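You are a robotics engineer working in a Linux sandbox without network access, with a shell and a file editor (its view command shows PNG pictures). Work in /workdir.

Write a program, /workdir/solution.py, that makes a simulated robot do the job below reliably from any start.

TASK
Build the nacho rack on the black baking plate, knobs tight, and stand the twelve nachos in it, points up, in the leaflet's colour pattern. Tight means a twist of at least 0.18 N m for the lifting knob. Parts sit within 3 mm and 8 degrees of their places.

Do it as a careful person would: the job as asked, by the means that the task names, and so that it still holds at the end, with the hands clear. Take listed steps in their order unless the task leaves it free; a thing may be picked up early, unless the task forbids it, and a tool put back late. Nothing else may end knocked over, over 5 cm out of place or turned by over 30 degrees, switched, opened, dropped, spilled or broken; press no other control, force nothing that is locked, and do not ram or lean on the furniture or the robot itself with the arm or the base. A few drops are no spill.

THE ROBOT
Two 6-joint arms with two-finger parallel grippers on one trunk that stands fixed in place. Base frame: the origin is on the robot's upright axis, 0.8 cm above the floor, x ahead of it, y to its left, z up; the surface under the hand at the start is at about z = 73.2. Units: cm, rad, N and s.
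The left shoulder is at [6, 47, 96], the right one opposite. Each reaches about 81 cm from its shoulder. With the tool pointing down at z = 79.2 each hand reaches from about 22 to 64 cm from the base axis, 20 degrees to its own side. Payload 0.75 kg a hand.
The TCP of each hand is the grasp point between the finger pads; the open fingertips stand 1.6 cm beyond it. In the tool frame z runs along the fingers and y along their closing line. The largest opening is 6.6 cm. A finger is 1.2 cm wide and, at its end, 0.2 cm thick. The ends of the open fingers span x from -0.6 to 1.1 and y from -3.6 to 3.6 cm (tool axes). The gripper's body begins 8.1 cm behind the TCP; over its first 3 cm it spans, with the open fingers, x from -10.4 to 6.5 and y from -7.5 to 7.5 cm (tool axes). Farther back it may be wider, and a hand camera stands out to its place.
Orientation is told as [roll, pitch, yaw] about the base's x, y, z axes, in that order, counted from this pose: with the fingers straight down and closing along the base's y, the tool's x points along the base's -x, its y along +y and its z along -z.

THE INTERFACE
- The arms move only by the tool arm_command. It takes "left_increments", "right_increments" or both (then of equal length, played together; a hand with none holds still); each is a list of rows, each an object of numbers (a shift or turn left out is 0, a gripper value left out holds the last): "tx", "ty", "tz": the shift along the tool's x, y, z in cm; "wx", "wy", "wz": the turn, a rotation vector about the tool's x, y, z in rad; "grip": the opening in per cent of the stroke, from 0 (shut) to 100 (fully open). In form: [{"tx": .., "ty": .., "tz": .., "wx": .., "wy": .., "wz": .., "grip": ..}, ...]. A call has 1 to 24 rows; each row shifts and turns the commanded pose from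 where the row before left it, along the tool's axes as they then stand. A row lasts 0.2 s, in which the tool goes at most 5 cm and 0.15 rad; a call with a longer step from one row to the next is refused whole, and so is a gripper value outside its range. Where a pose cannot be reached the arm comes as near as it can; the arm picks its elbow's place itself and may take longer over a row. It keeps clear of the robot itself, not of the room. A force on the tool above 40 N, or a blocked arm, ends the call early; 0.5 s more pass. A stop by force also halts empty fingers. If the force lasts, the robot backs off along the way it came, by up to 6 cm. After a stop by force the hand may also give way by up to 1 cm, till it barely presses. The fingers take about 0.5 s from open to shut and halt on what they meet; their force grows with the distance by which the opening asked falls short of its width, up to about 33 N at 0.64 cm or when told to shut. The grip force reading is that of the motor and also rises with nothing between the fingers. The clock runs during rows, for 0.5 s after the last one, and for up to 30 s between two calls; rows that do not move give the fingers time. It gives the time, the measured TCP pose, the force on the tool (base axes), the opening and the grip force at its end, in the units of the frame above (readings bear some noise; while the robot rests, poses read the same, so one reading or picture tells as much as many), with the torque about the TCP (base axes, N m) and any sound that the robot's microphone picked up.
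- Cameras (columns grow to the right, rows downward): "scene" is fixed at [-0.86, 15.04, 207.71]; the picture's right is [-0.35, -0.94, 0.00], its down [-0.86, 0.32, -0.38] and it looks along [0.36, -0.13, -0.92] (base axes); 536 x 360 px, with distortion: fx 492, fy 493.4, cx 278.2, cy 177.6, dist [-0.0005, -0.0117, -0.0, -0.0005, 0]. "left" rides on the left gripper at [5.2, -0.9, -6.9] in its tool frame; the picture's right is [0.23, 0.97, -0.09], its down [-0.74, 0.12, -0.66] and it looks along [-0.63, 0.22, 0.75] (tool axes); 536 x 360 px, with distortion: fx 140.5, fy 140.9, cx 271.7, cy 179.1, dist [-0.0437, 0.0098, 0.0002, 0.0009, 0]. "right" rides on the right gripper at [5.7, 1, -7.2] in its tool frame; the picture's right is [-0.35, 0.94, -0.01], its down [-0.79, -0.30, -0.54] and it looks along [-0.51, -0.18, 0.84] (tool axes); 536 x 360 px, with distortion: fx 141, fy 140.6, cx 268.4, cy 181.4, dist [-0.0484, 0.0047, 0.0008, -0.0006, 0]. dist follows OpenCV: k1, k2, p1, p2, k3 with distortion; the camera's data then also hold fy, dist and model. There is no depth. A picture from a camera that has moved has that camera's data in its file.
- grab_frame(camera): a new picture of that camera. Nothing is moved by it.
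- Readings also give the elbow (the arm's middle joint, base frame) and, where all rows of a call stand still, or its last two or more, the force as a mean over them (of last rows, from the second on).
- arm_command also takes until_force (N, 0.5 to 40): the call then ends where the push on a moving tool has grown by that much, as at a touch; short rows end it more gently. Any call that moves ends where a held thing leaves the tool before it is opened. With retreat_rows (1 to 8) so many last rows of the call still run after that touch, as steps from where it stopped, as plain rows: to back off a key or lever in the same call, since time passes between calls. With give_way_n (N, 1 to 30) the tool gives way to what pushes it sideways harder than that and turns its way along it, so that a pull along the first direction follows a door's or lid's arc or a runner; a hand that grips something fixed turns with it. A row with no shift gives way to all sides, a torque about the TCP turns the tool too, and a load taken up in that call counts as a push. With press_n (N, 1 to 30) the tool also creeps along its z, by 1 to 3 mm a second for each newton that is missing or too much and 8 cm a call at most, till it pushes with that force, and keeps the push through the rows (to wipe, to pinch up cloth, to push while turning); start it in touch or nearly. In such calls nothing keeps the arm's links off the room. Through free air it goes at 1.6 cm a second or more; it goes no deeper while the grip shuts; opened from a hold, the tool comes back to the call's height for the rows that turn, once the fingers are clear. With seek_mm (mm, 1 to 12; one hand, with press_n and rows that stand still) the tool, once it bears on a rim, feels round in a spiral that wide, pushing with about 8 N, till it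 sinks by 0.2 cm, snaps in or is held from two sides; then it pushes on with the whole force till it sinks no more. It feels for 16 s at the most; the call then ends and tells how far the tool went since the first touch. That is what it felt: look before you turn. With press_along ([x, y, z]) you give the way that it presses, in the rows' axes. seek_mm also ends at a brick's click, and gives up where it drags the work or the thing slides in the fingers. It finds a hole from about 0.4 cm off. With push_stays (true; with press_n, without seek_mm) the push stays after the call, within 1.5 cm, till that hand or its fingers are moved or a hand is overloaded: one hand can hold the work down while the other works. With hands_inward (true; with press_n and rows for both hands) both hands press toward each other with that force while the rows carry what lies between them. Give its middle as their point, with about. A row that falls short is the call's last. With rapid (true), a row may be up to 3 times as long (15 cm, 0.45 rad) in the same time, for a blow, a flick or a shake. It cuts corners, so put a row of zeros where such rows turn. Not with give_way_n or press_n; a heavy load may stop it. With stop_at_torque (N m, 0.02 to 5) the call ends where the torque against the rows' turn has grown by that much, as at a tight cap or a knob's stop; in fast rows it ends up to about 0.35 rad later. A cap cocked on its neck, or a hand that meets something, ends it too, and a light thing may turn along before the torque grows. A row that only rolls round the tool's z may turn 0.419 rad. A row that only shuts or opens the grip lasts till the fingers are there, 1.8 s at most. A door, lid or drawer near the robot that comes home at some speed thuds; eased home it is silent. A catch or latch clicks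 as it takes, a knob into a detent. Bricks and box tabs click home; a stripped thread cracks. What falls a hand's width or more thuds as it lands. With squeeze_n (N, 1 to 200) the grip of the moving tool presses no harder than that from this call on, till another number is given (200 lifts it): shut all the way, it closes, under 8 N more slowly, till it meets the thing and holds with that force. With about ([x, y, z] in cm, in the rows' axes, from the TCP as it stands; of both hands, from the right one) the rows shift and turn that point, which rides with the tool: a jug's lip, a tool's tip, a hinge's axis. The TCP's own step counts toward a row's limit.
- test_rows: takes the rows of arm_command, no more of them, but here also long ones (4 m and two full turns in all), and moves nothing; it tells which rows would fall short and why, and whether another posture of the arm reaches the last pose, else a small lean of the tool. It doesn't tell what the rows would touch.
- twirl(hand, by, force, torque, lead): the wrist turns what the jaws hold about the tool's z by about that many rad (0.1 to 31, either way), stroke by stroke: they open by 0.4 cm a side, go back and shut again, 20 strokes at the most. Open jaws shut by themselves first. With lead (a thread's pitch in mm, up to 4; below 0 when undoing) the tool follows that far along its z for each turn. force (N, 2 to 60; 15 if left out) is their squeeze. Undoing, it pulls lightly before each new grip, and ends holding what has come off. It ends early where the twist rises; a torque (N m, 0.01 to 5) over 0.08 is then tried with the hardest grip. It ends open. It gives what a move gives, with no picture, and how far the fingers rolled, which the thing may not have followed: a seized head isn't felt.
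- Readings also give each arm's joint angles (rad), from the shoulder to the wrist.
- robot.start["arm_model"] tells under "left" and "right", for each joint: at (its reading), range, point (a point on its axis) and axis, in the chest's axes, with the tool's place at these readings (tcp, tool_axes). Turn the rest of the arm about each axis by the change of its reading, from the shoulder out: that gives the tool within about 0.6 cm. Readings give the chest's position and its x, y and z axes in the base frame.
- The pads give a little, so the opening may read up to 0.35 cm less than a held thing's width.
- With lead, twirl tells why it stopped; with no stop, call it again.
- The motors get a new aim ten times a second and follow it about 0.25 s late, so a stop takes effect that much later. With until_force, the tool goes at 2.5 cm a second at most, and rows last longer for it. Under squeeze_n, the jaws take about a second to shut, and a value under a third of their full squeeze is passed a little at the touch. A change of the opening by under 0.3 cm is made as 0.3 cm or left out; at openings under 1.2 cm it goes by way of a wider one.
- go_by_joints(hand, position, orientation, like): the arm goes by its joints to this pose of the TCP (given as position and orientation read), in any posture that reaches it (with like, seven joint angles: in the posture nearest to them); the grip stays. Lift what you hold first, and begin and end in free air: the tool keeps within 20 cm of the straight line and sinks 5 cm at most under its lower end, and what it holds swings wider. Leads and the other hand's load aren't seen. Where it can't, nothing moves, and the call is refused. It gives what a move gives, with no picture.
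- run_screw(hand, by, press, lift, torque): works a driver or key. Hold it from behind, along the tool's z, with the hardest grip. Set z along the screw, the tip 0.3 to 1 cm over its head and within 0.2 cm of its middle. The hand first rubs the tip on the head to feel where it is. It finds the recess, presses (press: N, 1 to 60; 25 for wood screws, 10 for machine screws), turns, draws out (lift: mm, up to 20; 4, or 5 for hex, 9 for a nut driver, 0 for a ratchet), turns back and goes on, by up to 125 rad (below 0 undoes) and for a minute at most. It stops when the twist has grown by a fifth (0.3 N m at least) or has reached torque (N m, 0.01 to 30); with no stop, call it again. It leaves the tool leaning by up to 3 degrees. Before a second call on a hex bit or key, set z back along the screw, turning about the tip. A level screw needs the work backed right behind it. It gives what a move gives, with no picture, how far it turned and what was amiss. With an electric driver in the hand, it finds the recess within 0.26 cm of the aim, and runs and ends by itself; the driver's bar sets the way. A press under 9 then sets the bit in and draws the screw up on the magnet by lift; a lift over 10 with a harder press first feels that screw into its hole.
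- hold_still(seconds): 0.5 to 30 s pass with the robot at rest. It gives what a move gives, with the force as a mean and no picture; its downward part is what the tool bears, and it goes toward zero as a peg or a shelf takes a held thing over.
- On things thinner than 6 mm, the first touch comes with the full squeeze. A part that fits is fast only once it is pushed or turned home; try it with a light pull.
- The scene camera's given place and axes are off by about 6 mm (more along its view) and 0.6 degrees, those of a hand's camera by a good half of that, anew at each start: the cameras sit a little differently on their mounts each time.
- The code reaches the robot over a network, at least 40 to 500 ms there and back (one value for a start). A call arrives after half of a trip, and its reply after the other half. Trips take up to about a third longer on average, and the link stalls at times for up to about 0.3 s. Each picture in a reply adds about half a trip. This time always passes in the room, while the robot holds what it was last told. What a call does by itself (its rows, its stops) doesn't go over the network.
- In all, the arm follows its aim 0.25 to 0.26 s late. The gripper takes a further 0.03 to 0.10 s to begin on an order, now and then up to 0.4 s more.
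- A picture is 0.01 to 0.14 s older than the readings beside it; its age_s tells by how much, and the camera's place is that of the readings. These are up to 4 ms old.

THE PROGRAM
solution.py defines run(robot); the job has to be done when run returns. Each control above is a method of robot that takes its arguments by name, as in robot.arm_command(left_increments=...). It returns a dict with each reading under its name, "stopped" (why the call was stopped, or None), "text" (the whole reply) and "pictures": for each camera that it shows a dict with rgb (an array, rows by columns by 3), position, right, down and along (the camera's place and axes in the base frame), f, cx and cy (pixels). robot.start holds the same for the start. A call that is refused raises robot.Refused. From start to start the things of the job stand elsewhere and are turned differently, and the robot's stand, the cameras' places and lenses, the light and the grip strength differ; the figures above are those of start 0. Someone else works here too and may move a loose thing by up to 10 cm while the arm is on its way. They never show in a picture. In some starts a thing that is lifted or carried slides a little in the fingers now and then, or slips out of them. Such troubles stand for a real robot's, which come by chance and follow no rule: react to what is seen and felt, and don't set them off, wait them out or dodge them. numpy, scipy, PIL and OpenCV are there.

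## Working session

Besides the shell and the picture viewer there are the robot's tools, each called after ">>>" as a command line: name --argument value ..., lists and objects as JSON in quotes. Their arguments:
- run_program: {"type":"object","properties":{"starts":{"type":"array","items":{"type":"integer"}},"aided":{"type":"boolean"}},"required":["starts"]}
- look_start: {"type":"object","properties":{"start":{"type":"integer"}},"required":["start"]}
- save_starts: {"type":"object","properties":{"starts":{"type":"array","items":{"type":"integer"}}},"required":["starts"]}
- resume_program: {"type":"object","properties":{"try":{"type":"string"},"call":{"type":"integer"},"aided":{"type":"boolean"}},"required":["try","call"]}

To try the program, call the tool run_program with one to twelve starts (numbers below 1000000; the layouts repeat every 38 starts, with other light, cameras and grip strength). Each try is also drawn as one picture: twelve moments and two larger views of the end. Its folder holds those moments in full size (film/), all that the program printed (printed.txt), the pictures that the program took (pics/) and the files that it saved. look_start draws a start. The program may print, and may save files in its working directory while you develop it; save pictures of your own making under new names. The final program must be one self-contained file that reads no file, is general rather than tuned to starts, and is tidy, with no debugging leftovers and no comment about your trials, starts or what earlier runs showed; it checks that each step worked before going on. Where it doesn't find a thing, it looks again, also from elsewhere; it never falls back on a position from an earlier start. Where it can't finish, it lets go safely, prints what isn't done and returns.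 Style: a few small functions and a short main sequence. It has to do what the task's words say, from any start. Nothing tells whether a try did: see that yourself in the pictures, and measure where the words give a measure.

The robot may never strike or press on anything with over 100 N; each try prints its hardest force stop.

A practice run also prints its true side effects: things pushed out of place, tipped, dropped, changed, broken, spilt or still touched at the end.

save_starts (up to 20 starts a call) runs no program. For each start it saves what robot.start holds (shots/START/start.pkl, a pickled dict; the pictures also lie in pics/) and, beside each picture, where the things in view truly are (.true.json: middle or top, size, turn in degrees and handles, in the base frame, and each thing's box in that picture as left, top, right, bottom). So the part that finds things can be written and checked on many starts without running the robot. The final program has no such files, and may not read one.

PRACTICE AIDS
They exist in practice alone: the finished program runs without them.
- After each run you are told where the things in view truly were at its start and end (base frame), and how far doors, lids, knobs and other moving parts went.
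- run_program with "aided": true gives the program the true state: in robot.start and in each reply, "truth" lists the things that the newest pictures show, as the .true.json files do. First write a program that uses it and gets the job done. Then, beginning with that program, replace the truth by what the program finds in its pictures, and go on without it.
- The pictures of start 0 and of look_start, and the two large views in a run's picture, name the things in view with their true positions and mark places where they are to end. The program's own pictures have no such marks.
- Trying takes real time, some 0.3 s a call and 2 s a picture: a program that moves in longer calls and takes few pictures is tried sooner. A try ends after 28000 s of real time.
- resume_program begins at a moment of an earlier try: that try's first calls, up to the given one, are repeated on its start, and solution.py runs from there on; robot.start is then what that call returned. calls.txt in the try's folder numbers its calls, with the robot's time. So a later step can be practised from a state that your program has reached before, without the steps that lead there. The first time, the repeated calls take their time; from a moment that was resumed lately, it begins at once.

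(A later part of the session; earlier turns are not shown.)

```bash
cd /workdir && cat src/h_survey.py src/i_plan.py
```

```text
# ---------------------------------------------------------------- the survey

# Where the left hand looks from: x, y, height over the table, yaw and pitch. The right hand mirrors it.
LOOKOUTS = ((34, 38, 19, -60, 0), (54, 36, 20, -85, 10), (58, 36, 22, 0, 30), (52, 22, 21, -10, 25), (47, 9, 21, -60, 20),
            (40, 10, 20, -10, 15), (27, 6, 20, -70, 0), (28, 14, 20, 0, -5), (28, 22, 20, 70, 0), (31, 38, 20, 10, 0))
MORE_LOOKOUTS = ((44, 45, 16, -30, 10), (50, 30, 16, -130, 0), (44, 16, 16, -120, 10), (32, 6, 16, -130, 15),
                 (28, 22, 16, -90, 0), (32, 38, 16, -140, 10))


def rest_pose(world, arm):
    return downward(34, 36 * arm.side, world.level + 22, -60 * arm.side)


def look_round(world, lookouts):
    views = []
    for arm in world.arms:
        for x, y, height, yaw, pitch in lookouts:
            arm.move(downward(x, y * arm.side, world.level + height, yaw * arm.side, pitch))
            views.append(world.shoot(arm))
        arm.move(rest_pose(world, arm))
    return views


def recheck(world, views):
    """Gives up as lost whatever is no longer where it was. Nachos in the rack are always looked for anew."""
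    for thing in world.things:
        if thing.shape in NACHOS and (thing.parent is world.plate or not thing.found):
            thing.lose()
        elif thing.found and not (thing.fitted or thing.held):
            thing.loosen(world.play(thing) / 4)
            confirm(world, views, thing)


def find_racked_nachos(world, views):
    """Tries the lost nachos in the slots that are meant for their colour."""
    for shape, place in nacho_places(world):
        if world.lost(shape) and not place.sitter(*NACHOS):
            nacho = world.lost(shape)[0]
            nacho.put(world.plate, place.seat, IN_SLOT)
            confirm(world, views, nacho)
            trace("  racked", nacho.found and step_of(inv(place.pose) @ nacho.pose))
            settle(world, nacho)


def settle(world, nacho):
    """Notes it if a nacho stands in a slot."""
    for place in free_slots(world):
        if nacho.found and nacho.shape in NACHOS and place.miss(nacho) < 0.7:
            nacho.fit(place.parent, place.seat)


def find_all(world, views):
    balance(world, views)
    recheck(world, views)
    map_table(world, views)
    boards = world.lost(BOARD)
    find(world, views, PLATE, rest=turn(z=-90 * DEG), colour=world.plate.parts and RACK_COLOUR)
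    find(world, views, BOARD)
    map_table(world, views)
    for shape in (RAIL, BAR, KNOB):
        find(world, views, shape)
    if world.plate.found and world.plate.parts:
        find_racked_nachos(world, views)
    for board in boards:
        if board.found:
            find_slotted_nachos(world, views, board)
    for view in views:
        world.see(view)
    map_table(world, views)
    world.refresh()
    trace("FOUND", [len(world.all(shape)) for shape in COUNTS], world.scale)


def survey(world):
    """Looks over the whole table, then closely at what may be a missing part, and once more from elsewhere if need be."""
    views = []
    for lookouts in (LOOKOUTS, MORE_LOOKOUTS):
        if not views or world.lost(*COUNTS):
            views += look_round(world, lookouts)
            find_all(world, views)
            for shapes in KINDRED:
                if world.lost(*shapes) and not world.lost(PLATE, BOARD):
                    find_strays(world, views, shapes)


# ---------------------------------------------------------------- parts that lie anyhow

VOXEL = 0.25
KINDRED = (RAIL, BAR), (KNOB, RED), (GREEN,), (YELLOW,)  # Shapes of much the same colour.


def stray_picture(world, view, shapes):
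    """How like some kindred shapes each pixel looks, leaving out the known ones. Yellow is a little greener than wood."""
    hues = view.hues(np.dstack(np.meshgrid(*map(np.arange, view.size))))
    like, greenness = np.max([likeness(hues, COLOURS[shape], 1.15) for shape in shapes], 0), -hues[0] - hues[1]
    for wood in (view.cover([board]) > 0 for board in world.all(BOARD) if YELLOW in shapes):
        greener = greenness - np.median(np.append(greenness[wood & (hues[2] > -0.6)], 0.3))
        like[wood] = (likeness(hues, COLOURS[YELLOW], 1.7) * (abs(greener - 0.27) < 0.15))[wood]
    return np.float32(like * (cv2.dilate(view.cover(world.all(*shapes)), None) == 0))


def stray_likeness(world, views, shapes, points):
    """How like some kindred shapes points look, as a mean over the views that show them against the open table."""
    total, weights = 0, 0.05
    for view in views:
        view.enter()
        pixels, sight = np.float32(view.pixels(points)), view.pose[:3, 3] - points
        ground = points - sight * (points[..., 2:] - world.level) / sight[..., 2:].clip(1)
        weight = view.shows(pixels, view.cover(view.arm.fingers)) * world.open[cells_of(ground)] * (25 / norm(sight, axis=-1)) ** 4
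        total += weight * cv2.remap(stray_picture(world, view, shapes), pixels, None, cv2.INTER_LINEAR)
        weights += weight
    world.refresh()
    return total / weights


def stray_spots(world, views, shapes):
    """Points over the open table, best first, where a colour shows that no known thing accounts for."""
    layers = np.array([apply(world.table.pose @ shift(z=height), CELLS) for height in (0.4, 1.6, 3, 5)])
    scores = np.array([cv2.GaussianBlur(stray_likeness(world, views, shapes, layer), (0, 0), 1.5) for layer in layers])
    while world.lost(*shapes) and scores.max() > 0.12:
        spot = layers[np.unravel_index(scores.argmax(), scores.shape)]
        trace("SPOT", shapes[-1].name, spot, scores.max())
        yield spot
        scores[norm((layers - spot)[..., :2], axis=-1) < shapes[-1].radius + 1] = 0
        for thing in world.all(*shapes):
            scores[thing.distance(layers) < 1.5] = 0


def lookout(world, eye, spot, heights):
    """The cost, the arm and the pose of its tool that are best for a look at a spot from a point."""
    choices = [(np.inf, None, None)]
    for arm, yaw, pitch in itertools.product(world.arms, range(0, 360, 30), (-15, 0, 20, 40)):
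        camera = downward(0, 0, 0, yaw, pitch) @ arm.mount
        camera[:3, 3] = eye
        pose, facing = camera @ inv(arm.mount), camera[:3, 2] @ (spot - eye) / norm(spot - eye)
        if facing > 0.72 and not arm.load:
            choices.append((strain(arm, pose, heights, 6.6) + abs(pitch) / 40 - facing - arm.side * spot[1] / 5, arm, pose))
    return min(choices, key=cost_of)


def look_closely(world, spot):
    heights, views = relief(world) + 2, []
    eyes = [apply(side, (8, 0, max(spot[2] + 13, world.level + 17))) + spot * (1, 1, 0) for side in turns(2, 5)]
    lookouts = [lookout(world, eye, spot, heights) for eye in eyes]
    for arm in world.arms:
        for pose in sorted((pose for _, chosen, pose in lookouts if chosen is arm), key=lambda pose: arm.angles(pose)[5]):
            hop(arm, pose)
            views.append(world.look(arm))
        make_way(world)
    return views


def fit_stray(thing, face, spot, volume):
    """The pose near one of a thing's faces at which it best fills a volume of likeness round a spot."""
    chance, corners = np.random.default_rng(0), thing.shape.corners
    points = chance.uniform(corners.min(0) - 1, corners.max(0) + 1, (6000, 3))
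    outside, lying = thing.shape.distance(points), scaled(face, 0) @ shift(*-thing.shape.middle * thing.size)
    inner, halo = (apply(lying, points[chosen][:120] * thing.size) for chosen in (outside < 0, abs(outside - 0.7) < 0.3))
    stride = np.r_[1, 1, 1, np.minimum(1 / thing.shape.radius, (1, 0.3)), 0.3]
    trials = chance.standard_normal((3000, 6)) * stride
    trials[:, 3] = chance.uniform(-90, 90, len(trials)) * DEG
    trials[:, :3] -= Rotation.from_euler("ZYX", trials[:, 3:]).apply(chance.choice(inner, len(trials)))

    def filled(points):
        at = Rotation.from_euler("ZYX", trials[:, 3:]).as_matrix() @ points.T + trials[:, :3, None]
        index = np.int32(at.swapaxes(1, 2) / VOXEL + np.divide(volume.shape, 2)).clip(0, np.subtract(volume.shape, 1))
        return volume[tuple(index.T)].mean(0)

    for width in np.geomspace(0.7, 0.06, 14):
        best = trials[np.argsort(0.4 * filled(halo) - filled(inner) + 0.1 * (trials[:, 4:] ** 2).sum(1))[:20]]
        trials = np.vstack([best, np.repeat(best, 25, 0) + chance.standard_normal((500, 6)) * stride * width])
    return shift(*spot + best[0, :3]) @ turn(*Rotation.from_euler("ZYX", best[0, 3:]).as_rotvec()) @ lying


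def stray_poses(world, views, shapes, spot):
    """For a lost thing of each shape and for each of its faces, the likeliest pose on the table near a spot."""
    reach = 1.6 * max(shape.radius for shape in shapes) + 1.5
    across, up = (np.arange(-count, count + 1) * VOXEL for count in (int(reach / VOXEL), 18))
    points = spot + np.stack(np.meshgrid(across, across, up, indexing="ij"), -1)
    volume = stray_likeness(world, views, shapes, points.reshape(len(across), -1, 3)).reshape(points.shape[:3]) ** 2
    floor = cv2.erode(relief(world, world.all(RAIL, BAR, KNOB, *NACHOS)), np.ones((7, 7)))
    volume[points[..., 2] < floor[cells_of(points)] - 0.15] = -0.3
    return [(thing, inv(world.table.pose) @ fit_stray(thing, face, spot, volume))
            for shape in shapes for thing in world.lost(shape)[:1] for face in shape.faces]


def level_out(thing):
    """Takes a thing that is nearly level to be quite so."""
    axis = thing.local[:3, abs(thing.local[2, :3]).argmax()]
    middle, corners = apply(thing.local, thing.shape.middle * thing.size), thing.shape.corners
    level = shift(*middle) @ turn(*np.cross(axis, (0, 0, np.sign(axis[2])))) @ shift(*-middle) @ thing.local
    if norm(apply(level, corners) - apply(thing.local, corners), axis=1).max() < 0.25:
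        thing.put(thing.parent, level, spread(0.15, 0.15, 0, 5 / thing.shape.radius))


def place_stray(world, views, shapes, spot):
    """Finds out which lost thing lies near a spot, if any, and how."""
    views, trials = sorted(views, key=lambda view: norm(view.pose[:3, 3] - spot))[:8], []
    for thing, pose in stray_poses(world, views, shapes, spot):
        saved, doubt = world.save(), np.r_[0.3, 0.3, 0.3, 0.15, [0.4 / thing.shape.radius] * 2]
        thing.put(world.table, pose, doubt)
        trials.append((evidence(world, views, thing, 0.55), thing, thing.local, doubt / 2))
        world.restore(saved)
        thing.lose()
    _, thing, pose, doubt = max(trials, key=cost_of)
    thing.put(world.table, pose, doubt)
    level_out(thing)
    confirm(world, views, thing, 0.4 if thing.shape in NACHOS else 0.6)
    settle(world, thing)
    trace("STRAY", thing.shape.name, thing.found and (thing.middle, thing.pose[2, :3]))


def find_strays(world, views, shapes):
    """Looks closely at the spots where lost things may lie, and adds to the views."""
    for spot in itertools.islice(stray_spots(world, views, shapes), len(world.lost(*shapes)) + 2):
        views += look_closely(world, spot)
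        for shape in (shape for shape in shapes if shape not in NACHOS):
            find(world, views, shape)
        if world.lost(*shapes) and all(thing.distance(spot) > 1 for thing in world.all(*shapes)):
            place_stray(world, views, shapes, spot)
        world.refresh()
    map_table(world, views)
    world.refresh()


# ---------------------------------------------------------------- planning

REACH, HOVER, RELAY_COST = 59.9, 4.0, 3
Way = collections.namedtuple("Way", "cost thing arm grasp place")  # A way without a place leads to the other hand.
NO_WAY = Way(np.inf, None, None, None, None)
cost_of = operator.itemgetter(0)


class Place:
    """Where a thing is to sit on a parent, how far it is guided on its way down, and which way round it goes."""

    def __init__(self, parent, local, depth=0.0, way_round=np.eye(4)):
        self.parent, self.local, self.depth, self.way_round = parent, local, depth, way_round

    @property
    def seat(self):
        return scaled(self.local, self.parent.size) if self.parent.shape else self.local

    @property
    def pose(self):
        return self.parent.pose @ self.seat

    def turns(self, thing):
        """The same place, in each of the ways round that are alike for a thing."""
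        return [Place(self.parent, self.local, self.depth, self.way_round @ scaled(alike, thing.size))
                for alike in thing.shape.alike]

    def foot(self, thing):
        """The upright frame on a thing that is to come onto this place."""
        return thing.pose @ inv(self.way_round)

    def miss(self, thing):
        """How far any corner of a thing is from where it belongs."""
        corners = np.array([(0, 0, 0), (0, 0, KNOB_TOP)]) if thing.shape is KNOB else thing.shape.corners
        off = scaled(inv(self.pose) @ thing.pose, 1 / thing.size)
        return min(norm(apply(off @ alike, corners) - corners, axis=1).max() for alike in thing.shape.alike)

    def sitter(self, *shapes):
        return next((part for part in self.parent.parts if part.shape in shapes and part.fitted
                     and norm((part.local - self.seat)[:3, 3]) < 1), None)


def grasp_at(x, y, low, yaw, pitch, lean=0):
    """A pose of the tool with its pads at a spot and its fingertips down to a height; a lean tips its closing line."""
    pose = downward(0, 0, 0, 0, pitch) @ shift(x=-0.27 * (pitch != 0), z=-1.0)
    pose = shift(z=-apply(pose, FINGERS[1].bodies[0])[:, 2].min()) @ pose
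    return shift(x, y, low) @ turn(z=yaw * DEG) @ turn(x=lean * DEG) @ pose


def bites(shape, face):
    """How a shape that lies on one of its faces can be gripped, as a cost and the arguments of `grasp_at`."""
    spots, lows, yaw, pitches = [0], [(0, 0.5, 0)], 0, (0, -10, 10, -20, 20, -30, 30, 40, 50)
    y = apply(shape.faces[face], (0, 0, 2.2) if shape is KNOB else shape.middle)[1]
    if shape is RAIL:
        spots, lows = (-3, 0, 3, -6, -9, 6), lows + [(0.5, 0.8, lean) for lean in (10, -10, 19, -19, 26, -26) if not face]
    elif shape is BAR:
        spots, lows = (-2.5, 0, 2.5, -5.5, 5.5), {0: [(0, 0.2, 0), (3, 0.42, 10), (3, 0.42, -10)], 1: lows}.get(face, [])
    elif shape is KNOB:
        lows, yaw, pitches = lows if face else [(0, 1.4, 0)], 90, pitches + (-40, -50)
    elif face % 2:
        spots, lows, pitches = [0.15], [(0, 0.3, 0)], (0, 10, 20, 30)
    else:
        lows = [] if face else [(0, 1.7, 0), (1.8, 2.3, 0), (3, 2.8, 0)]
    return [(cost + (pitch / 30) ** 2 + (max(abs(x + 1.5), 1.5) / 4) ** 2, (x, y, low, yaw, pitch, lean))
            for x, (cost, low, lean), pitch in itertools.product(spots, lows, pitches)]


@functools.lru_cache(None)
def grasps(shape, size, faces=range(4)):
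    """The ways to hold a shape, best first, as pairs of a cost and a pose of the tool."""
    plain = [(cost, scaled(inv(shape.faces[face]), size) @ grasp_at(x, y * size, *rest))
             for face in faces for cost, (x, y, *rest) in bites(shape, face)]
    return sorted(((cost, scaled(alike, size) @ grasp) for cost, grasp in plain for alike in shape.alike), key=cost_of)


def suits(grasp, shape, place):
    """Parts go into their places only from a square grip, and a knob only from the tool's axis."""
    if shape is KNOB:
        return not place.depth or grasp[2, 2] < -0.997 and norm(grasp[:2, 3]) < 0.3
    return not place.depth or abs(grasp[1, 1]) > 0.99


def by_edges(thing, grasp):
    return thing.shape in NACHOS and abs(grasp[1, 1]) < 0.5


def thickness(thing, grasp):
    corners, line = thing.shape.corners * thing.size, grasp[:3, 1]
    return min(np.ptp(corners @ line), np.ptp(corners[:, abs(line).argmax()]))


def opening(thing, grasp):
    return 2.2 if thickness(thing, grasp) < 0.6 else round(thickness(thing, grasp) + 1.6, 1)


def cells_of(points):
    index = np.int32((points[..., :2] - CELLS[0, 0, :2]) / CELL + 0.5).clip(0, np.array(CELLS.shape[:2]) - 1)
    return index[..., 0], index[..., 1]


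def relief(world, without=()):
    """The heights of all that stands on the table, a little widened."""
    heights = world.hills.copy()
    for thing in world.things:
        if not (thing.held or thing in without):
            points = thing.points
            np.maximum.at(heights, cells_of(points), points[:, 2] - world.level)
    return cv2.dilate(heights, np.ones((3, 3))) + world.level


def clearance(heights, points):
    return (points[:, 2] - heights[cells_of(points)]).min()


@functools.lru_cache(50)
def hand_points(width):
    return np.vstack([HAND_ROOM] + [FINGERS[side].surface + (0, side * width / 2, 0) for side in (1, -1)])


def within_reach(arm, pose):
    wrist = arm.wrist(pose)
    return norm(wrist) < REACH + 1.5 and wrist[2] > -12


def strain(arm, pose, heights, width):
    """The cost of bringing a hand to a pose; infinite where it is out of reach or something is in the way."""
    if not within_reach(arm, pose) or clearance(heights, apply(pose, hand_points(width))) < 0:
        return np.inf
    angles = arm.angles_for(pose)
    told = arm.pose_of(angles)
    far = norm(arm.wrist(told) + (0, 0, 2))
    if far > REACH or far < 22 or angles[1] > 1.2 or not 0.35 < angles[4] < 2.1 or abs(angles[3::2]).max() > 2.9:
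        return np.inf
    if told[0, 3] < 40 and (apply(told, hand_points(width))[:, ::2] < PLATFORM).all(1).any():
        return np.inf
    return (max(far - 57, 0) / 3) ** 2 + 0.05 * angles[5] ** 2 + 0.3 * angles[3] ** 2


def holds_at(world, thing, pose, heights):
    """The ways in which a thing could be taken at a pose, as cost, arm and grasp, best first."""
    holds = []
    for arm in world.arms:
        ways = ((cost + 8 * abs(pose[2] @ grasp[:, 1]) + strain(arm, pose @ grasp, heights, opening(thing, grasp)), arm, grasp)
                for cost, grasp in grasps(thing.shape, round(thing.size, 2)) if within_reach(arm, pose @ grasp))
        holds += itertools.islice((way for way in ways if way[0] < np.inf), 60)
    return sorted(holds, key=cost_of)


def holds_of(world, thing):
    held = [(0, arm, inv(thing.local)) for arm in world.arms if arm.load is thing]
    return held or holds_at(world, thing, thing.pose, relief(world, [thing]))


def best_way(thing, holds, place, heights):
    """The cheapest way to set a thing on a place with one of some holds."""
    best, choices = NO_WAY, [(turned, turned.pose @ turned.way_round) for turned in place.turns(thing)]
    for (cost, arm, grasp), (turned, pose) in itertools.product(holds, choices):
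        if cost < best.cost and suits(grasp, thing.shape, place) and within_reach(arm, pose @ grasp):
            cost += strain(arm, pose @ grasp, heights, opening(thing, grasp))
            best = min(best, Way(cost, thing, arm, grasp, turned), key=cost_of)
    return best


def free_spots(world, thing, kept_free=np.False_, face=0):
    """Places on the table with room for a thing, the nearest to it and to the middle of the work first."""
    free = np.uint8((relief(world, [thing]) < world.level + 0.1) & world.surface & ~kept_free)
    room, lying = cv2.distanceTransform(free, cv2.DIST_L2, 3) * CELL, scaled(thing.shape.faces[face], thing.size)
    spots = grid(np.arange(24, 62, 2.0), np.arange(-44, 45, 2.0), [0])
    border, found = apply(lying, np.vstack(thing.shape.skins)[::3] * thing.size), []
    for yaw in [-90 * DEG] if thing.shape is KNOB else np.arange(0, 360 if face else 180, 15) * DEG:
        least = room[cells_of(spots[:, None] + apply(turn(z=yaw), border))].min(1)
        cost = norm(spots - thing.middle * (1, 1, 0), axis=1) / 2 + norm(spots - (36, 0, 0), axis=1) - 6 * least.clip(0, 4)
        found += [(cost[k], *spots[k], yaw) for k in np.flatnonzero(least > 1.5)]
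    chosen = []
    for _, *spot, yaw in sorted(found):
        if all(norm(place.local[:3, 3] - spot) > 5 for place in chosen):
            chosen.append(Place(world.table, shift(*spot) @ turn(z=yaw), 0, lying))
            yield chosen[-1]


def free_slots(world, but_for=None):
    """The empty slots in the rack, from the near row on and but for those of one colour, and those in the boards."""
    places = [place for shape, place in nacho_places(world)[::-1] if shape is not but_for and len(world.plate.parts) > 3]
    places += [Place(board, slot, 1.0) for board in world.all(BOARD) for slot in BOARD_SLOTS]
    return [place for place in places if not place.sitter(*NACHOS)]


def way_aside(world, thing, kept_free=np.False_):
    """The best way to lay a thing somewhere on the table, upright if it can be, from where it is easy to take again."""
    holds, heights, best = holds_of(world, thing), relief(world, [thing]), NO_WAY
    for face in (0, 1, 3, 2):
        for k, spot in enumerate(itertools.islice(free_spots(world, thing, kept_free, face), 20 * (best is NO_WAY))):
            way = best_way(thing, holds, spot, heights)
            if way.cost + 0.2 * k < best.cost:
                again = holds_at(world, thing, shift(x=-0.7) @ spot.pose @ spot.way_round, heights) + [(9,)]
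                best = min(best, way._replace(cost=way.cost + 0.2 * k + 2 * again[0][0]), key=cost_of)
    return best


def offer(giver, hold, grasp, widths):
    """The cost and the pose at which a thing is easiest to hold for both hands at once."""
    across = (grasp - hold)[:3, 2] * giver.side
    halfway = across / norm(across) + (0, 1, 0)
    centred = turn(*halfway * np.pi / norm(halfway)) @ shift(*-(hold + grasp)[:3, 3] / 2)
    middle, heights = shift(36, 0, giver.world.level + 18), relief(giver.world) + 2
    poses = [middle @ turn(*lean) @ spin @ centred for lean in grid((-0.3, 0, 0.3), [0], (-0.4, 0, 0.4)) for spin in turns(1, 16)]
    return min(((strain(giver, pose @ hold, heights, widths[0]) + strain(giver.other, pose @ grasp, heights, widths[1]), pose)
                for pose in poses), key=cost_of)


def meeting(giver, thing, hold):
    """The cost, the thing's pose and the grasp with which the other hand can take over a thing by its top."""
    width, meetings = opening(thing, hold), [(np.inf, None, None)]
    hand = cKDTree(apply(hold, np.vstack([hand_points(thickness(thing, hold)), hand_points(width)])))
    for cost, grasp in grasps(thing.shape, round(thing.size, 2), (0,)):
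        if len(meetings) < 5 and grasp[:3, 2] @ hold[:3, 2] < 0.5 and abs(grasp[2, 1]) < 0.1:
            gap = hand.query(apply(grasp, hand_points(opening(thing, grasp))), distance_upper_bound=2)[0].min()
            if gap > 0.55:
                effort, pose = offer(giver, hold, grasp, (width, opening(thing, grasp)))
                meetings.append((cost + effort + 2 / gap, pose, grasp))
    return min(meetings, key=cost_of)


def way_to(world, thing, places, relayed):
    """The best way for a thing to one of some places, or else its first leg, to where the thing can be taken anew."""
    holds, heights = holds_of(world, thing), relief(world, [thing])
    places = [place for place in places if place.miss(thing) < 1] or places
    best = min((best_way(thing, holds, place, heights) for place in places), key=cost_of)
    stops = free_slots(world, thing.shape) if thing.shape in NACHOS else free_spots(world, thing)
    for stop in itertools.islice(stops, 24 if relayed and holds else 0):
        leg = best_way(thing, holds, stop, heights)
        cost = leg.cost + RELAY_COST * (1 + (stop.parent.shape is BOARD))
        if cost + 0.5 < best.cost:
            again = holds_at(world, thing, stop.pose, heights)
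            cost += min(best_way(thing, again, place, heights).cost for place in places)
            best = min(best, leg._replace(cost=cost), key=cost_of)
    if relayed and best is NO_WAY and not thing.upright:
        ways = [Way(cost + meeting(arm, thing, hold)[0], thing, arm, hold, None) for cost, arm, hold in holds[:6]]
        aside = way_aside(world, thing)
        best = min([best, *ways, aside._replace(cost=aside.cost + 20)], key=cost_of)
    return best
```

```bash
cd /workdir && cat src/j_skills.py src/k_slide.py
```

```text
# ---------------------------------------------------------------- carrying things

# Upward forces, friction included, at which the hand counts as touching and as pressing.
LIGHT, FIRM = 5, 8
TIGHT = 0.35  # N m: the 0.18 that is asked, with room for the friction in the reading.


def hop(arm, goal):
    """Takes the tool to a pose, high enough for the hand and its load to pass over everything."""
    start, points, load = arm.tool.pose, hand_points(arm.width), arm.load
    if load:
        points = np.vstack([points, apply(inv(start), load.points)])
    heights = cv2.dilate(relief(arm.world), np.ones((11, 11))) + 2
    way = [start] + arm.line(arm.angles(start), arm.angles(goal), 2)
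    low = max(pose[2, 3] - clearance(heights, apply(pose, points)) for pose in way)
    rise = [shift(z=low - start[2, 3]) @ start] if low > start[2, 3] + 0.3 else []
    arm.move(*rise, shift(z=max(low - goal[2, 3], 2)) @ goal, goal)


def offset(pose, goal):
    """How far a frame is up a goal's z axis, and the step that would put it squarely on that axis."""
    above = (inv(goal) @ pose)[2, 3]
    return above, step_of(inv(pose) @ goal @ shift(z=above))


def close_in(arm, pose, goal, lever, tolerance, watched):
    """Brings a frame that rides with the tool down onto a goal in ever shorter steps; both are given by functions.

    Tells how far above and how far off to the side it ended, with a turn counted at the given lever.
    """
    for count in range(18):
        if count in (0, 2):
            check_present(arm, *watched)
        above, error = offset(pose(), goal())
        off = np.hypot(error[0], abs(error[1]) + lever * abs(error[5]))
        trace("close", above, off, error, arm.force)
        if above < (0.12 if off < tolerance else -0.08):
            break
        before = arm.angles(arm.reading)
        sink(arm, pose(), 0.7 * error, np.clip(above - 1.3, np.clip(0.6 * above, 0.03, 0.4), 0.7 if off > 0.4 else 1.5), lever)
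        if arm.force @ goal()[:3, 2] > FIRM:
            return offset(pose(), goal())[0], off
        arm.anchor(before)
    return above, off


def sink(arm, pose, step, drop, lever):
    arm.nudge(pose, step - np.r_[0, 0, drop, 0, 0, 0], np.array([50, 50, 33, 80, 80 + 5 * lever, 50 * lever]))


def check_present(arm, *things):
    """Looks, and objects if one of the things is plainly not where it was."""
    things = [thing for thing in things if thing.shape in COLOURS]
    view = arm.world.look(arm, *things)
    for thing in things:
        match = view.matches.get(thing)
        trace("  see", thing.shape.name, match and (match.count, match.share, match.quality, match.doubt))
        enough = 0.3 if thing.shape not in NACHOS else 0.15 * (thing.parent is arm.world.table)
        if match and match.count and match.share > 0.25 and match.quality < enough:
            raise Trouble(f"the {thing.shape.name} is not where it was")


def grips(arm, thing, grasp):
    width = thickness(thing, grasp)
    return max(0.05, width - 0.45) < arm.width < width + 0.5


def check_grip(arm, thing):
    if not grips(arm, thing, inv(thing.local)):
        raise Trouble(f"the {thing.shape.name} is not in the {arm.name} hand")


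def reach_for(arm, thing, grasp):
    """Brings the tool to a pose on a thing: from as nearly above as its closing line allows, or head on to the other hand."""
    up = (0, 0, -1) if thing.held else (thing.pose @ grasp)[2, :3]
    lead = turn(y=np.arctan2(up[0], up[2]))

    def over(*heights):
        return [thing.pose @ grasp @ lead @ shift(z=height) @ inv(lead) for height in heights]

    arm.move(*over(12, HOVER)) if thing.held else hop(arm, *over(HOVER))
    for _ in range(3):
        if close_in(arm, lambda: arm.tool.pose @ lead, lambda: thing.pose @ grasp @ lead, 2, 0.2, [thing, thing.parent])[0] < 0.6:
            return
        arm.move(*over(HOVER + 1.5, HOVER), pace=1.0)
    raise Trouble(f"the {arm.name} hand does not get down to the {thing.shape.name}")


def touch_down(arm):
    """Lowers the fingertips by a few millimetres more, or till they touch."""
    for _ in range(4):
        if arm.force[2] < LIGHT:
            sink(arm, arm.tool.pose, np.zeros(6), -0.16, 2)
            trace("touch", arm.tool.pose[2, 3] - arm.world.level, arm.force)


def take(arm, thing, grasp):
    arm.grip(opening(thing, grasp))
    reach_for(arm, thing, grasp)
    if by_edges(thing, grasp):
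        touch_down(arm)
    arm.grip(0, squeeze_n=7 if by_edges(thing, grasp) else 200)
    slip = step_of(inv(arm.tool.pose) @ thing.pose @ grasp) * (1, 0, 1, 0, 1, 0)
    trace("grip", arm.width, slip)
    if thing.held and not grips(arm, thing, grasp):
        raise Trouble(f"the {arm.name} hand has missed the {thing.shape.name}")
    thing.put(arm.tool, frame(slip) @ inv(grasp), IN_HAND)
    check_grip(arm, thing)


def lower(arm, thing, place, lever):
    """Goes on down till the thing is home or bears on something, and tells whether it has gone in."""
    for _ in range(16):
        above, error = offset(place.foot(thing), place.pose)
        entered = above < place.depth * thing.size - 0.45
        trace("lower", above, error, arm.force)
        if above < 0.08 or arm.force[2] > (FIRM if entered else LIGHT):
            break
        sink(arm, place.foot(thing), 0.7 * error, min(above + 0.05, 0.5 if entered else 0.3), lever)
    return -0.35 < above < (0.75 if thing.shape is KNOB else 0.35) and abs(error[1]) < 0.5


def feel_in(arm):
    """Rubs the held thing round on the rim of its place till it sinks in."""
    down = (-arm.tool.pose[2, :3]).tolist()
    reply = arm.send([{}] * 3, press_n=6, seek_mm=4, press_along=down)
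    arm.command = arm.reading
    trace("seek", reply["stopped"], arm.force)


def set_down(arm, thing, place):
    """Lowers the held thing onto a place, and lifts it for a new try where it does not go in."""
    lever = 0.5 if thing.shape is KNOB else max(2, thing.shape.radius - 1)
    watched = [thing, place.parent] if place.depth else []
    entry = shift(z=place.depth * thing.size + 0.2)

    def over(*heights):
        return [place.pose @ entry @ shift(z=height) @ place.way_round @ inv(thing.local) for height in heights]

    hop(arm, *over(2))
    for _ in range(4):
        check_grip(arm, thing)
        _, off = close_in(arm, lambda: place.foot(thing), lambda: place.pose @ entry, lever, 0.08 if place.depth else 1, watched)
        if not suits(inv(thing.local), thing.shape, place):
            raise Trouble(f"the {thing.shape.name} has shifted in the hand")
        if off < 0.2 or not place.depth:
            if lower(arm, thing, place, lever) or not place.depth:
                return
            feel_in(arm)
            check_present(arm, *watched)
            if lower(arm, thing, place, lever):
                return
        arm.move(*over(3, 1.6), pace=1.0)
    raise Trouble(f"the {thing.shape.name} does not go into its place")


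def twist(arm):
    """Twists a seated knob bit by bit, and tells whether it has come to stand well over the twist that is asked."""
    arm.grip(0, squeeze_n=200)
    for count in range(25):
        if arm.rolled > 2.95 or arm.roll(0.05, 0.03, rests=2) or count > 5 and arm.moment[2] < 0.1:
            break
        trace("twist", "%.3f" % arm.rolled, arm.moment, arm.force, arm.width)
        if arm.moment[2] > TIGHT:
            return True
    return False


def tighten(arm, knob, place):
    """Runs the held knob down its stud stroke by stroke, with a grip that slips before the thread can strip."""
    height = norm(knob.local[:3, 3])
    for stroke in range(14):
        arm.grip(0, squeeze_n=14)
        stopped = arm.roll(2.6 - arm.rolled, 0.4, ahead=0.08, stop_at_torque=0.1)
        trace("stroke", bool(stopped), arm.rolled, arm.moment, arm.force, arm.width, step_of(inv(place.pose) @ arm.tool.pose)[:3])
        check_grip(arm, knob)
        if stopped and knob.pose[2, 3] < place.pose[2, 3] + 0.25 and twist(arm):
            return
        if stopped or not stroke:
            arm.ease()
        arm.grip(3.8)
        knob.put(place.parent, shift(z=0.2) @ place.seat, spread(0.02, 0.3, 0.3, 0))
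        place.parent.loosen(PLAY_LYING / 50)
        arm.roll(-2.85 - arm.rolled, 0.41)
        check_present(arm, knob, place.parent)
        error = apply(knob.pose, (0, 0, height)) - arm.tool.pose[:3, 3]
        trace("knob", step_of(inv(place.pose) @ knob.pose), error)
        if norm(error) > 0.15:
            arm.world.drive({arm: [shift(*error) @ arm.command]})
    raise Trouble("a knob does not get tight")


def let_go(arm, thing, place):
    arm.ease()
    arm.grip(opening(thing, inv(thing.local)))
    if place.depth:
        thing.put(place.parent, place.seat, IN_SLOT if thing.shape in NACHOS else spread(0.03, 0.03, 0.1, 0.2))
        place.parent.loosen(PLAY_LYING / 50)
    else:
        lay_on_table(thing, place.foot(thing), 0.12, place.way_round)
    thing.fitted = thing.shape in NACHOS and place.depth > 0
    arm.move(shift(z=HOVER) @ arm.tool.pose, pace=1.0)
    check_present(arm, thing, thing.parent)
    trace("left", place.miss(thing), step_of(inv(place.pose) @ thing.pose))
    if place.depth and place.miss(thing) < 0.25:
        thing.fit(place.parent, place.seat)


def lay_on_table(thing, foot, doubt, way_round=np.eye(4)):
    """Notes that a thing lies on the table under an upright frame, within a share of its usual play."""
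    thing.put(thing.world.table, shift(*foot[:2, 3]) @ turn(z=yaw_of(foot)) @ way_round, np.zeros(6))
    thing.loosen(doubt * thing.world.play(thing))


def make_way(world, *working):
    for arm in world.arms:
        if arm not in working and norm(arm.tool.pose[:3, 3] - rest_pose(world, arm)[:3, 3]) > 5:
            hop(arm, rest_pose(world, arm))


def pass_over(giver, thing):
    """Hands a thing to the other hand, which takes it by its top."""
    _, pose, grasp = meeting(giver, thing, inv(thing.local))
    if pose is None:
        raise Trouble(f"the {thing.shape.name} cannot be handed over")
    width = opening(thing, inv(thing.local))
    hop(giver, pose @ inv(thing.local))
    check_present(giver, thing)
    take(giver.other, thing, grasp)
    giver.grip(width)
    giver.move(giver.tool.pose @ shift(z=-4), pace=1.0)
    check_present(giver, thing)
    giver.move(giver.tool.pose @ shift(z=-8))
    make_way(giver.world, giver.other)


def show(arm):
    """Holds a nacho up for the other hand's camera, which sees its face, and tells whether that has found it."""
    world, nacho = arm.world, arm.load
    make_way(world, arm)
    hop(arm, downward(36, 8 * arm.side, world.level + 15))
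    arm.other.grip(6.6)
    hop(arm.other, downward(36, -6 * arm.side, world.level + 17, 90 * arm.side, 45))
    nacho.loosen(world.play(nacho))
    match = world.look(arm.other, nacho).matches[nacho]
    trace("shown", match.quality, match.share, match.step[:6])
    make_way(world, arm)
    return match.sound


def carry(world, way):
    _, thing, arm, grasp, place = way
    trace("CARRY", thing.shape.name, thing.pose[:3, 3], "to", place and place.pose[:3, 3], arm.name, way[0], grasp[:3, 3], grasp[:3, 2])
    make_way(world, arm)
    if not thing.held:
        take(arm, thing, grasp)
    on_stud = thing.shape is KNOB and place and place.depth
    if not (on_stud and place.miss(thing) < 1):
        if arm.tool.pose[2, 3] < world.level + 10:
            arm.move(shift(z=HOVER) @ arm.tool.pose, pace=1.0)
        if not place:
            return pass_over(arm, thing)
        set_down(arm, thing, place)
    if on_stud:
        tighten(arm, thing, place)
    let_go(arm, thing, place)


def back_off(world):
    """Frees the hands of whatever they do not carry, and draws them clear of the work and of each other."""
    for arm in sorted(world.arms, key=lambda arm: bool(arm.load)):
        load = arm.load
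        if load and not grips(arm, load, inv(load.local)):
            load.lose()
        elif load and load.shape is KNOB and world.plate.distance(load.pose[:3, 3]) < 0.1:
            load.put(world.plate, inv(world.plate.pose) @ load.pose, np.zeros(6))
        if not arm.load:
            arm.grip(arm.width + 1.2 * arm.squeezing)
        if arm.tool.pose[2, 3] < world.level + 12:
            arm.move(shift(z=6) @ arm.tool.pose, pace=1.0)
        elif norm((arm.tool.pose - arm.other.tool.pose)[:3, 3]) < 15:
            arm.move(arm.tool.pose @ shift(z=-9), pace=1.0)


def clear_hands(world):
    """Lays down what the hands carry, except for a nacho whose place in the fingers can be made out."""
    for arm in world.arms:
        if arm.load and not (arm.load.shape in NACHOS and arm.width < 1 and show(arm)):
            lay_aside(world, arm.load)
    make_way(world)
    for arm in world.arms:
        if not arm.load:
            arm.grip(6.6)


def lay_aside(world, thing, kept_free=np.False_):
    way = way_aside(world, thing, kept_free)
    if way.cost < np.inf:
        carry(world, way)


# ---------------------------------------------------------------- bringing the plate and the boards within reach

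def between(start, end, count):
    """Poses on the way between two that differ by a shift and a turn about the upright."""
    way, angle = end[:3, 3] - start[:3, 3], yaw_of(end @ inv(start))
    return [shift(*(start[:3, 3] + share * way)) @ turn(z=share * angle) @ shift(*-start[:3, 3]) @ start
            for share in np.linspace(0, 1, count + 1)[1:]]


def swept(thing, goal, margin):
    """The cells that a thing passes over as it slides to a goal."""
    corners = thing.shape.bodies[0] * thing.size
    corners = corners + np.sign(corners) * (margin, margin, 0)
    cells = np.transpose(cells_of(np.vstack([apply(pose, corners) for pose in [thing.pose] + between(thing.pose, goal, 2)])))
    return cv2.fillConvexPoly(np.zeros(CELLS.shape[:2], np.uint8), cv2.convexHull(np.int32(cells[:, ::-1])), 1) > 0


def wrist_gaps(world, poses, lean):
    """For each arm and each of some upright poses: how far out the wrist is when the hand leans in their plane."""
    wrists = np.array(poses) @ [(WRIST * np.sin(lean), -WRIST * np.sin(lean)), (0, 0), (22, 22), (1, 1)]
    return np.array([norm(wrists[:, :3] - arm.shoulder[:, None], axis=1).min(1) for arm in world.arms])


def berths(world, thing, unreach, movable=()):
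    """Poses to slide a thing to, best first: within reach, on the table, and with little in the way."""
    room = cv2.distanceTransform(np.uint8(relief(world, [thing, *thing.parts, *movable]) < world.level + 0.1), cv2.DIST_L2, 3) * CELL
    inland = cv2.distanceTransform(world.surface, cv2.DIST_L2, 3) * CELL
    border, start, found = thing.shape.skins[0][::2] * thing.size, thing.pose, []
    loose = [(0.7, cells_of(other.points[::9])) for other in movable]
    loose += [(20, cells_of(nacho.points)) for nacho in world.all(*NACHOS) if nacho.parent is world.table]
    goals = [(shift(x, y) @ start @ turn(z=yaw * DEG), np.hypot(x, y) / 12 + abs(yaw) / 25)
             for x, y, yaw in grid(np.arange(-24, 7, 1.5), range(-16, 17, 2), range(-30, 31, 15))]
    for cost, goal in sorted(((cost + unreach(goal), goal) for goal, cost in goals), key=cost_of)[:500]:
        squeeze = [(1 - room[cells_of(apply(pose, border))]).clip(0) ** 2 for pose in between(start, goal, 6)]
        lane = swept(thing, goal, 1.2)
        cost += 0.15 * np.sum(squeeze) + 0.3 * (inland[cells_of(apply(goal, border))] < 0.5).sum()
        found.append((cost + sum(price * lane[cells].any() for price, cells in loose), goal))
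    return [goal for _, goal in sorted(found, key=cost_of)]


def best_handle(arm, thing, goal, handles, heights, width):
    """Of pairs of a cost and a pose on a thing, the one that is easiest for an arm all the way to a goal."""
    best = np.inf, None
    for cost, handle in handles:
        rolls = []
        for pose in (thing.pose, goal):
            if cost < best[0]:
                cost += strain(arm, pose @ handle, heights, width)
                rolls.append(arm.angles(pose @ handle)[5])
        if cost < best[0] and np.ptp(rolls) < 2:
            best = cost, handle
    return best


def clear_lane(world, thing, goal):
    """Lays aside the small parts that a sliding thing would meet."""
    lane = swept(thing, goal, 1.2)
    for other in world.all(KNOB, BAR, RAIL):
        if other.parent is world.table and lane[cells_of(other.points)].any():
            lay_aside(world, other, lane)


def plate_handles(world, goal, width):
    """For each arm a pose on a post or knob, one at each end of the plate."""
    plate, choices = world.plate, []
    heights = relief(world, [plate] + [part for part in plate.parts if part.shape is KNOB])
    for arm, x in itertools.product(world.arms, (-END, END)):
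        stacked = sum(part.shape in (BAR, KNOB) and part.local[0, 3] * x > 0 for part in plate.parts)
        for y in [0] if stacked else (ROWS[0], 0, ROWS[3]):
            spot = np.multiply((x, y, 2.0 + 1.3 * stacked), plate.size)
            handles = [((pitch / 40) ** 2 + abs(y) / 10, grasp_at(*spot, yaw * arm.side - yaw_of(plate.pose) / DEG, pitch))
                       for pitch, yaw in grid((0, 20, 30, 40, 50), range(-90, -19, 15))]
            cost, handle = best_handle(arm, plate, goal, handles, heights, width)
            choices.append((cost - 0.1 * arm.side * apply(plate.pose, spot)[1], arm, x, handle))
    pairs = [(a[0] + b[0], {a[1]: a[3], b[1]: b[3]}) for a, b in itertools.combinations(choices, 2)
             if a[1] is not b[1] and a[2] != b[2]]
    cost, handles = min(pairs, key=cost_of)
    if cost == np.inf:
        raise Trouble("the plate is out of reach")
    return handles


def draw_plate(world, plate, goal):
    """Takes the plate with both hands and draws it over the table."""
    width = 4.2 if any(part.shape is KNOB for part in plate.parts) else 2.0
    handles = plate_handles(world, goal, width)
    for arm, handle in handles.items():
        arm.grip(width)
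        reach_for(arm, plate, handle)
    for arm in handles:
        arm.grip(0, squeeze_n=200)
        trace("post", arm.width)
        if arm.width < 0.2:
            raise Trouble(f"the {arm.name} hand has missed the plate's post")
    way = between(plate.pose, goal, 2)
    attempt(world, lambda _: world.drive({arm: arm.route([pose @ handle for pose in way], 0.7) for arm, handle in handles.items()}))
    trace("drawn", [(arm.force, step_of(inv(goal) @ arm.tool.pose @ inv(handle))) for arm, handle in handles.items()])
    lay_on_table(plate, np.average([arm.tool.pose @ inv(handle) for arm, handle in handles.items()], axis=0,
                                   weights=[arm.width + 0.01 for arm in handles]), 0.5)
    world.drive({arm: arm.route([arm.tool.pose], 1) for arm in handles})
    for arm in handles:
        arm.grip(width + 0.5)
    world.drive({arm: arm.route([shift(z=9) @ arm.tool.pose], 2) for arm in handles})
    for arm in handles:
        arm.grip(6.6)
        check_present(arm, plate)


def fetch_plate(world):
    """Brings the plate to where the hands reach all its slots."""
    plate = world.plate
    slots = np.array([place.seat for _, place in nacho_places(world)])

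    def unreach(pose):
        gaps = wrist_gaps(world, pose @ slots, 30 * DEG)
        too_far, too_near = (gaps.min(0) - 56).clip(0).sum(), (28 - (pose @ slots)[:, 0, 3]).clip(0).sum()
        return 0.25 * (gaps - 58).clip(0, 1.5).sum() + 2 * (too_far + too_near) + 3 * max(gaps.max(0).min() - 57, 0)

    for _ in range(5):
        goal = berths(world, plate, unreach, [thing for thing in world.all(RAIL, BAR, KNOB) if thing.parent is world.table])[0]
        trace("PLATE", plate.pose[:3, 3], goal[:3, 3], yaw_of(goal) / DEG, unreach(plate.pose), unreach(goal))
        if unreach(plate.pose) < unreach(goal) + 2.5:
            return
        clear_lane(world, plate, goal)
        draw_plate(world, plate, goal)


def slide_board(world, board, goal):
    """Presses the fingertips on a board and slides it over the table."""
    here, there = relief(world), relief(world, [board, *board.parts])
    hand = hand_points(5.0)
    handles = [((pitch / 30) ** 2 + np.hypot(x, y) / 2, grasp_at(x, y, 1.5 * board.size + 0.2, yaw, pitch))
               for x, y, yaw, pitch in grid((-3, 0, 3), (-2, 0, 2), range(0, 360, 30), (0, 15, 30))]
    handles = sorted((pair for pair in handles if clearance(here, apply(board.pose @ pair[1], hand)) > 0), key=cost_of)
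    (cost, handle), arm = min(((best_handle(arm, board, goal, handles, there, 5.0), arm) for arm in world.arms),
                              key=lambda choice: choice[0][0])
    if cost == np.inf:
        raise Trouble("a board is out of reach")
    trace("BOARD", board.pose[:3, 3], goal[:3, 3], yaw_of(goal @ inv(board.pose)) / DEG, cost, handle[:3])
    make_way(world, arm)
    arm.grip(5.0)
    reach_for(arm, board, handle)
    press = dict(press_n=5, press_along=(-arm.tool.pose[2, :3]).tolist())
    lead = shift(*(goal - board.pose)[:2, 3] * 1.3 / max(1, norm((goal - board.pose)[:2, 3])))
    way = arm.route([pose @ handle for pose in between(board.pose, lead @ goal, 2)], 0.9)
    world.drive({arm: [arm.command] * 4 + way}, **press)
    trace("slid", arm.force, step_of(inv(goal) @ arm.tool.pose @ inv(handle)))
    lay_on_table(board, arm.tool.pose @ inv(handle), 1)
    arm.move(shift(z=9) @ arm.tool.pose, pace=1.5)
    check_present(arm, board)
    trace("board", step_of(inv(goal) @ board.pose))


def fetch_board(world, board):
    """Slides a board nearer if any of its nachos is out of reach."""
    slots = np.array([nacho.local for nacho in board.parts])

    def unreach(pose):
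        return ((wrist_gaps(world, pose @ slots, 25 * DEG).min(0) - 57.5).clip(0) ** 2).sum()

    if len(slots) and wrist_gaps(world, board.pose @ slots, 25 * DEG).min(0).max() > 58.7:
        goal = berths(world, board, unreach)[0]
        if unreach(goal) < unreach(board.pose) - 0.5:
            world.homes.setdefault(board, board.pose)
            slide_board(world, board, goal)


def strayed_boards(world):
    """The boards that are still away from where they stood, the last moved first."""
    return [board for board, home in list(world.homes.items())[::-1] if board.found
            and (norm((board.pose - home)[:2, 3]) > 3 or abs(np.sin(yaw_of(board.pose @ inv(home)))) > 0.33)]
```

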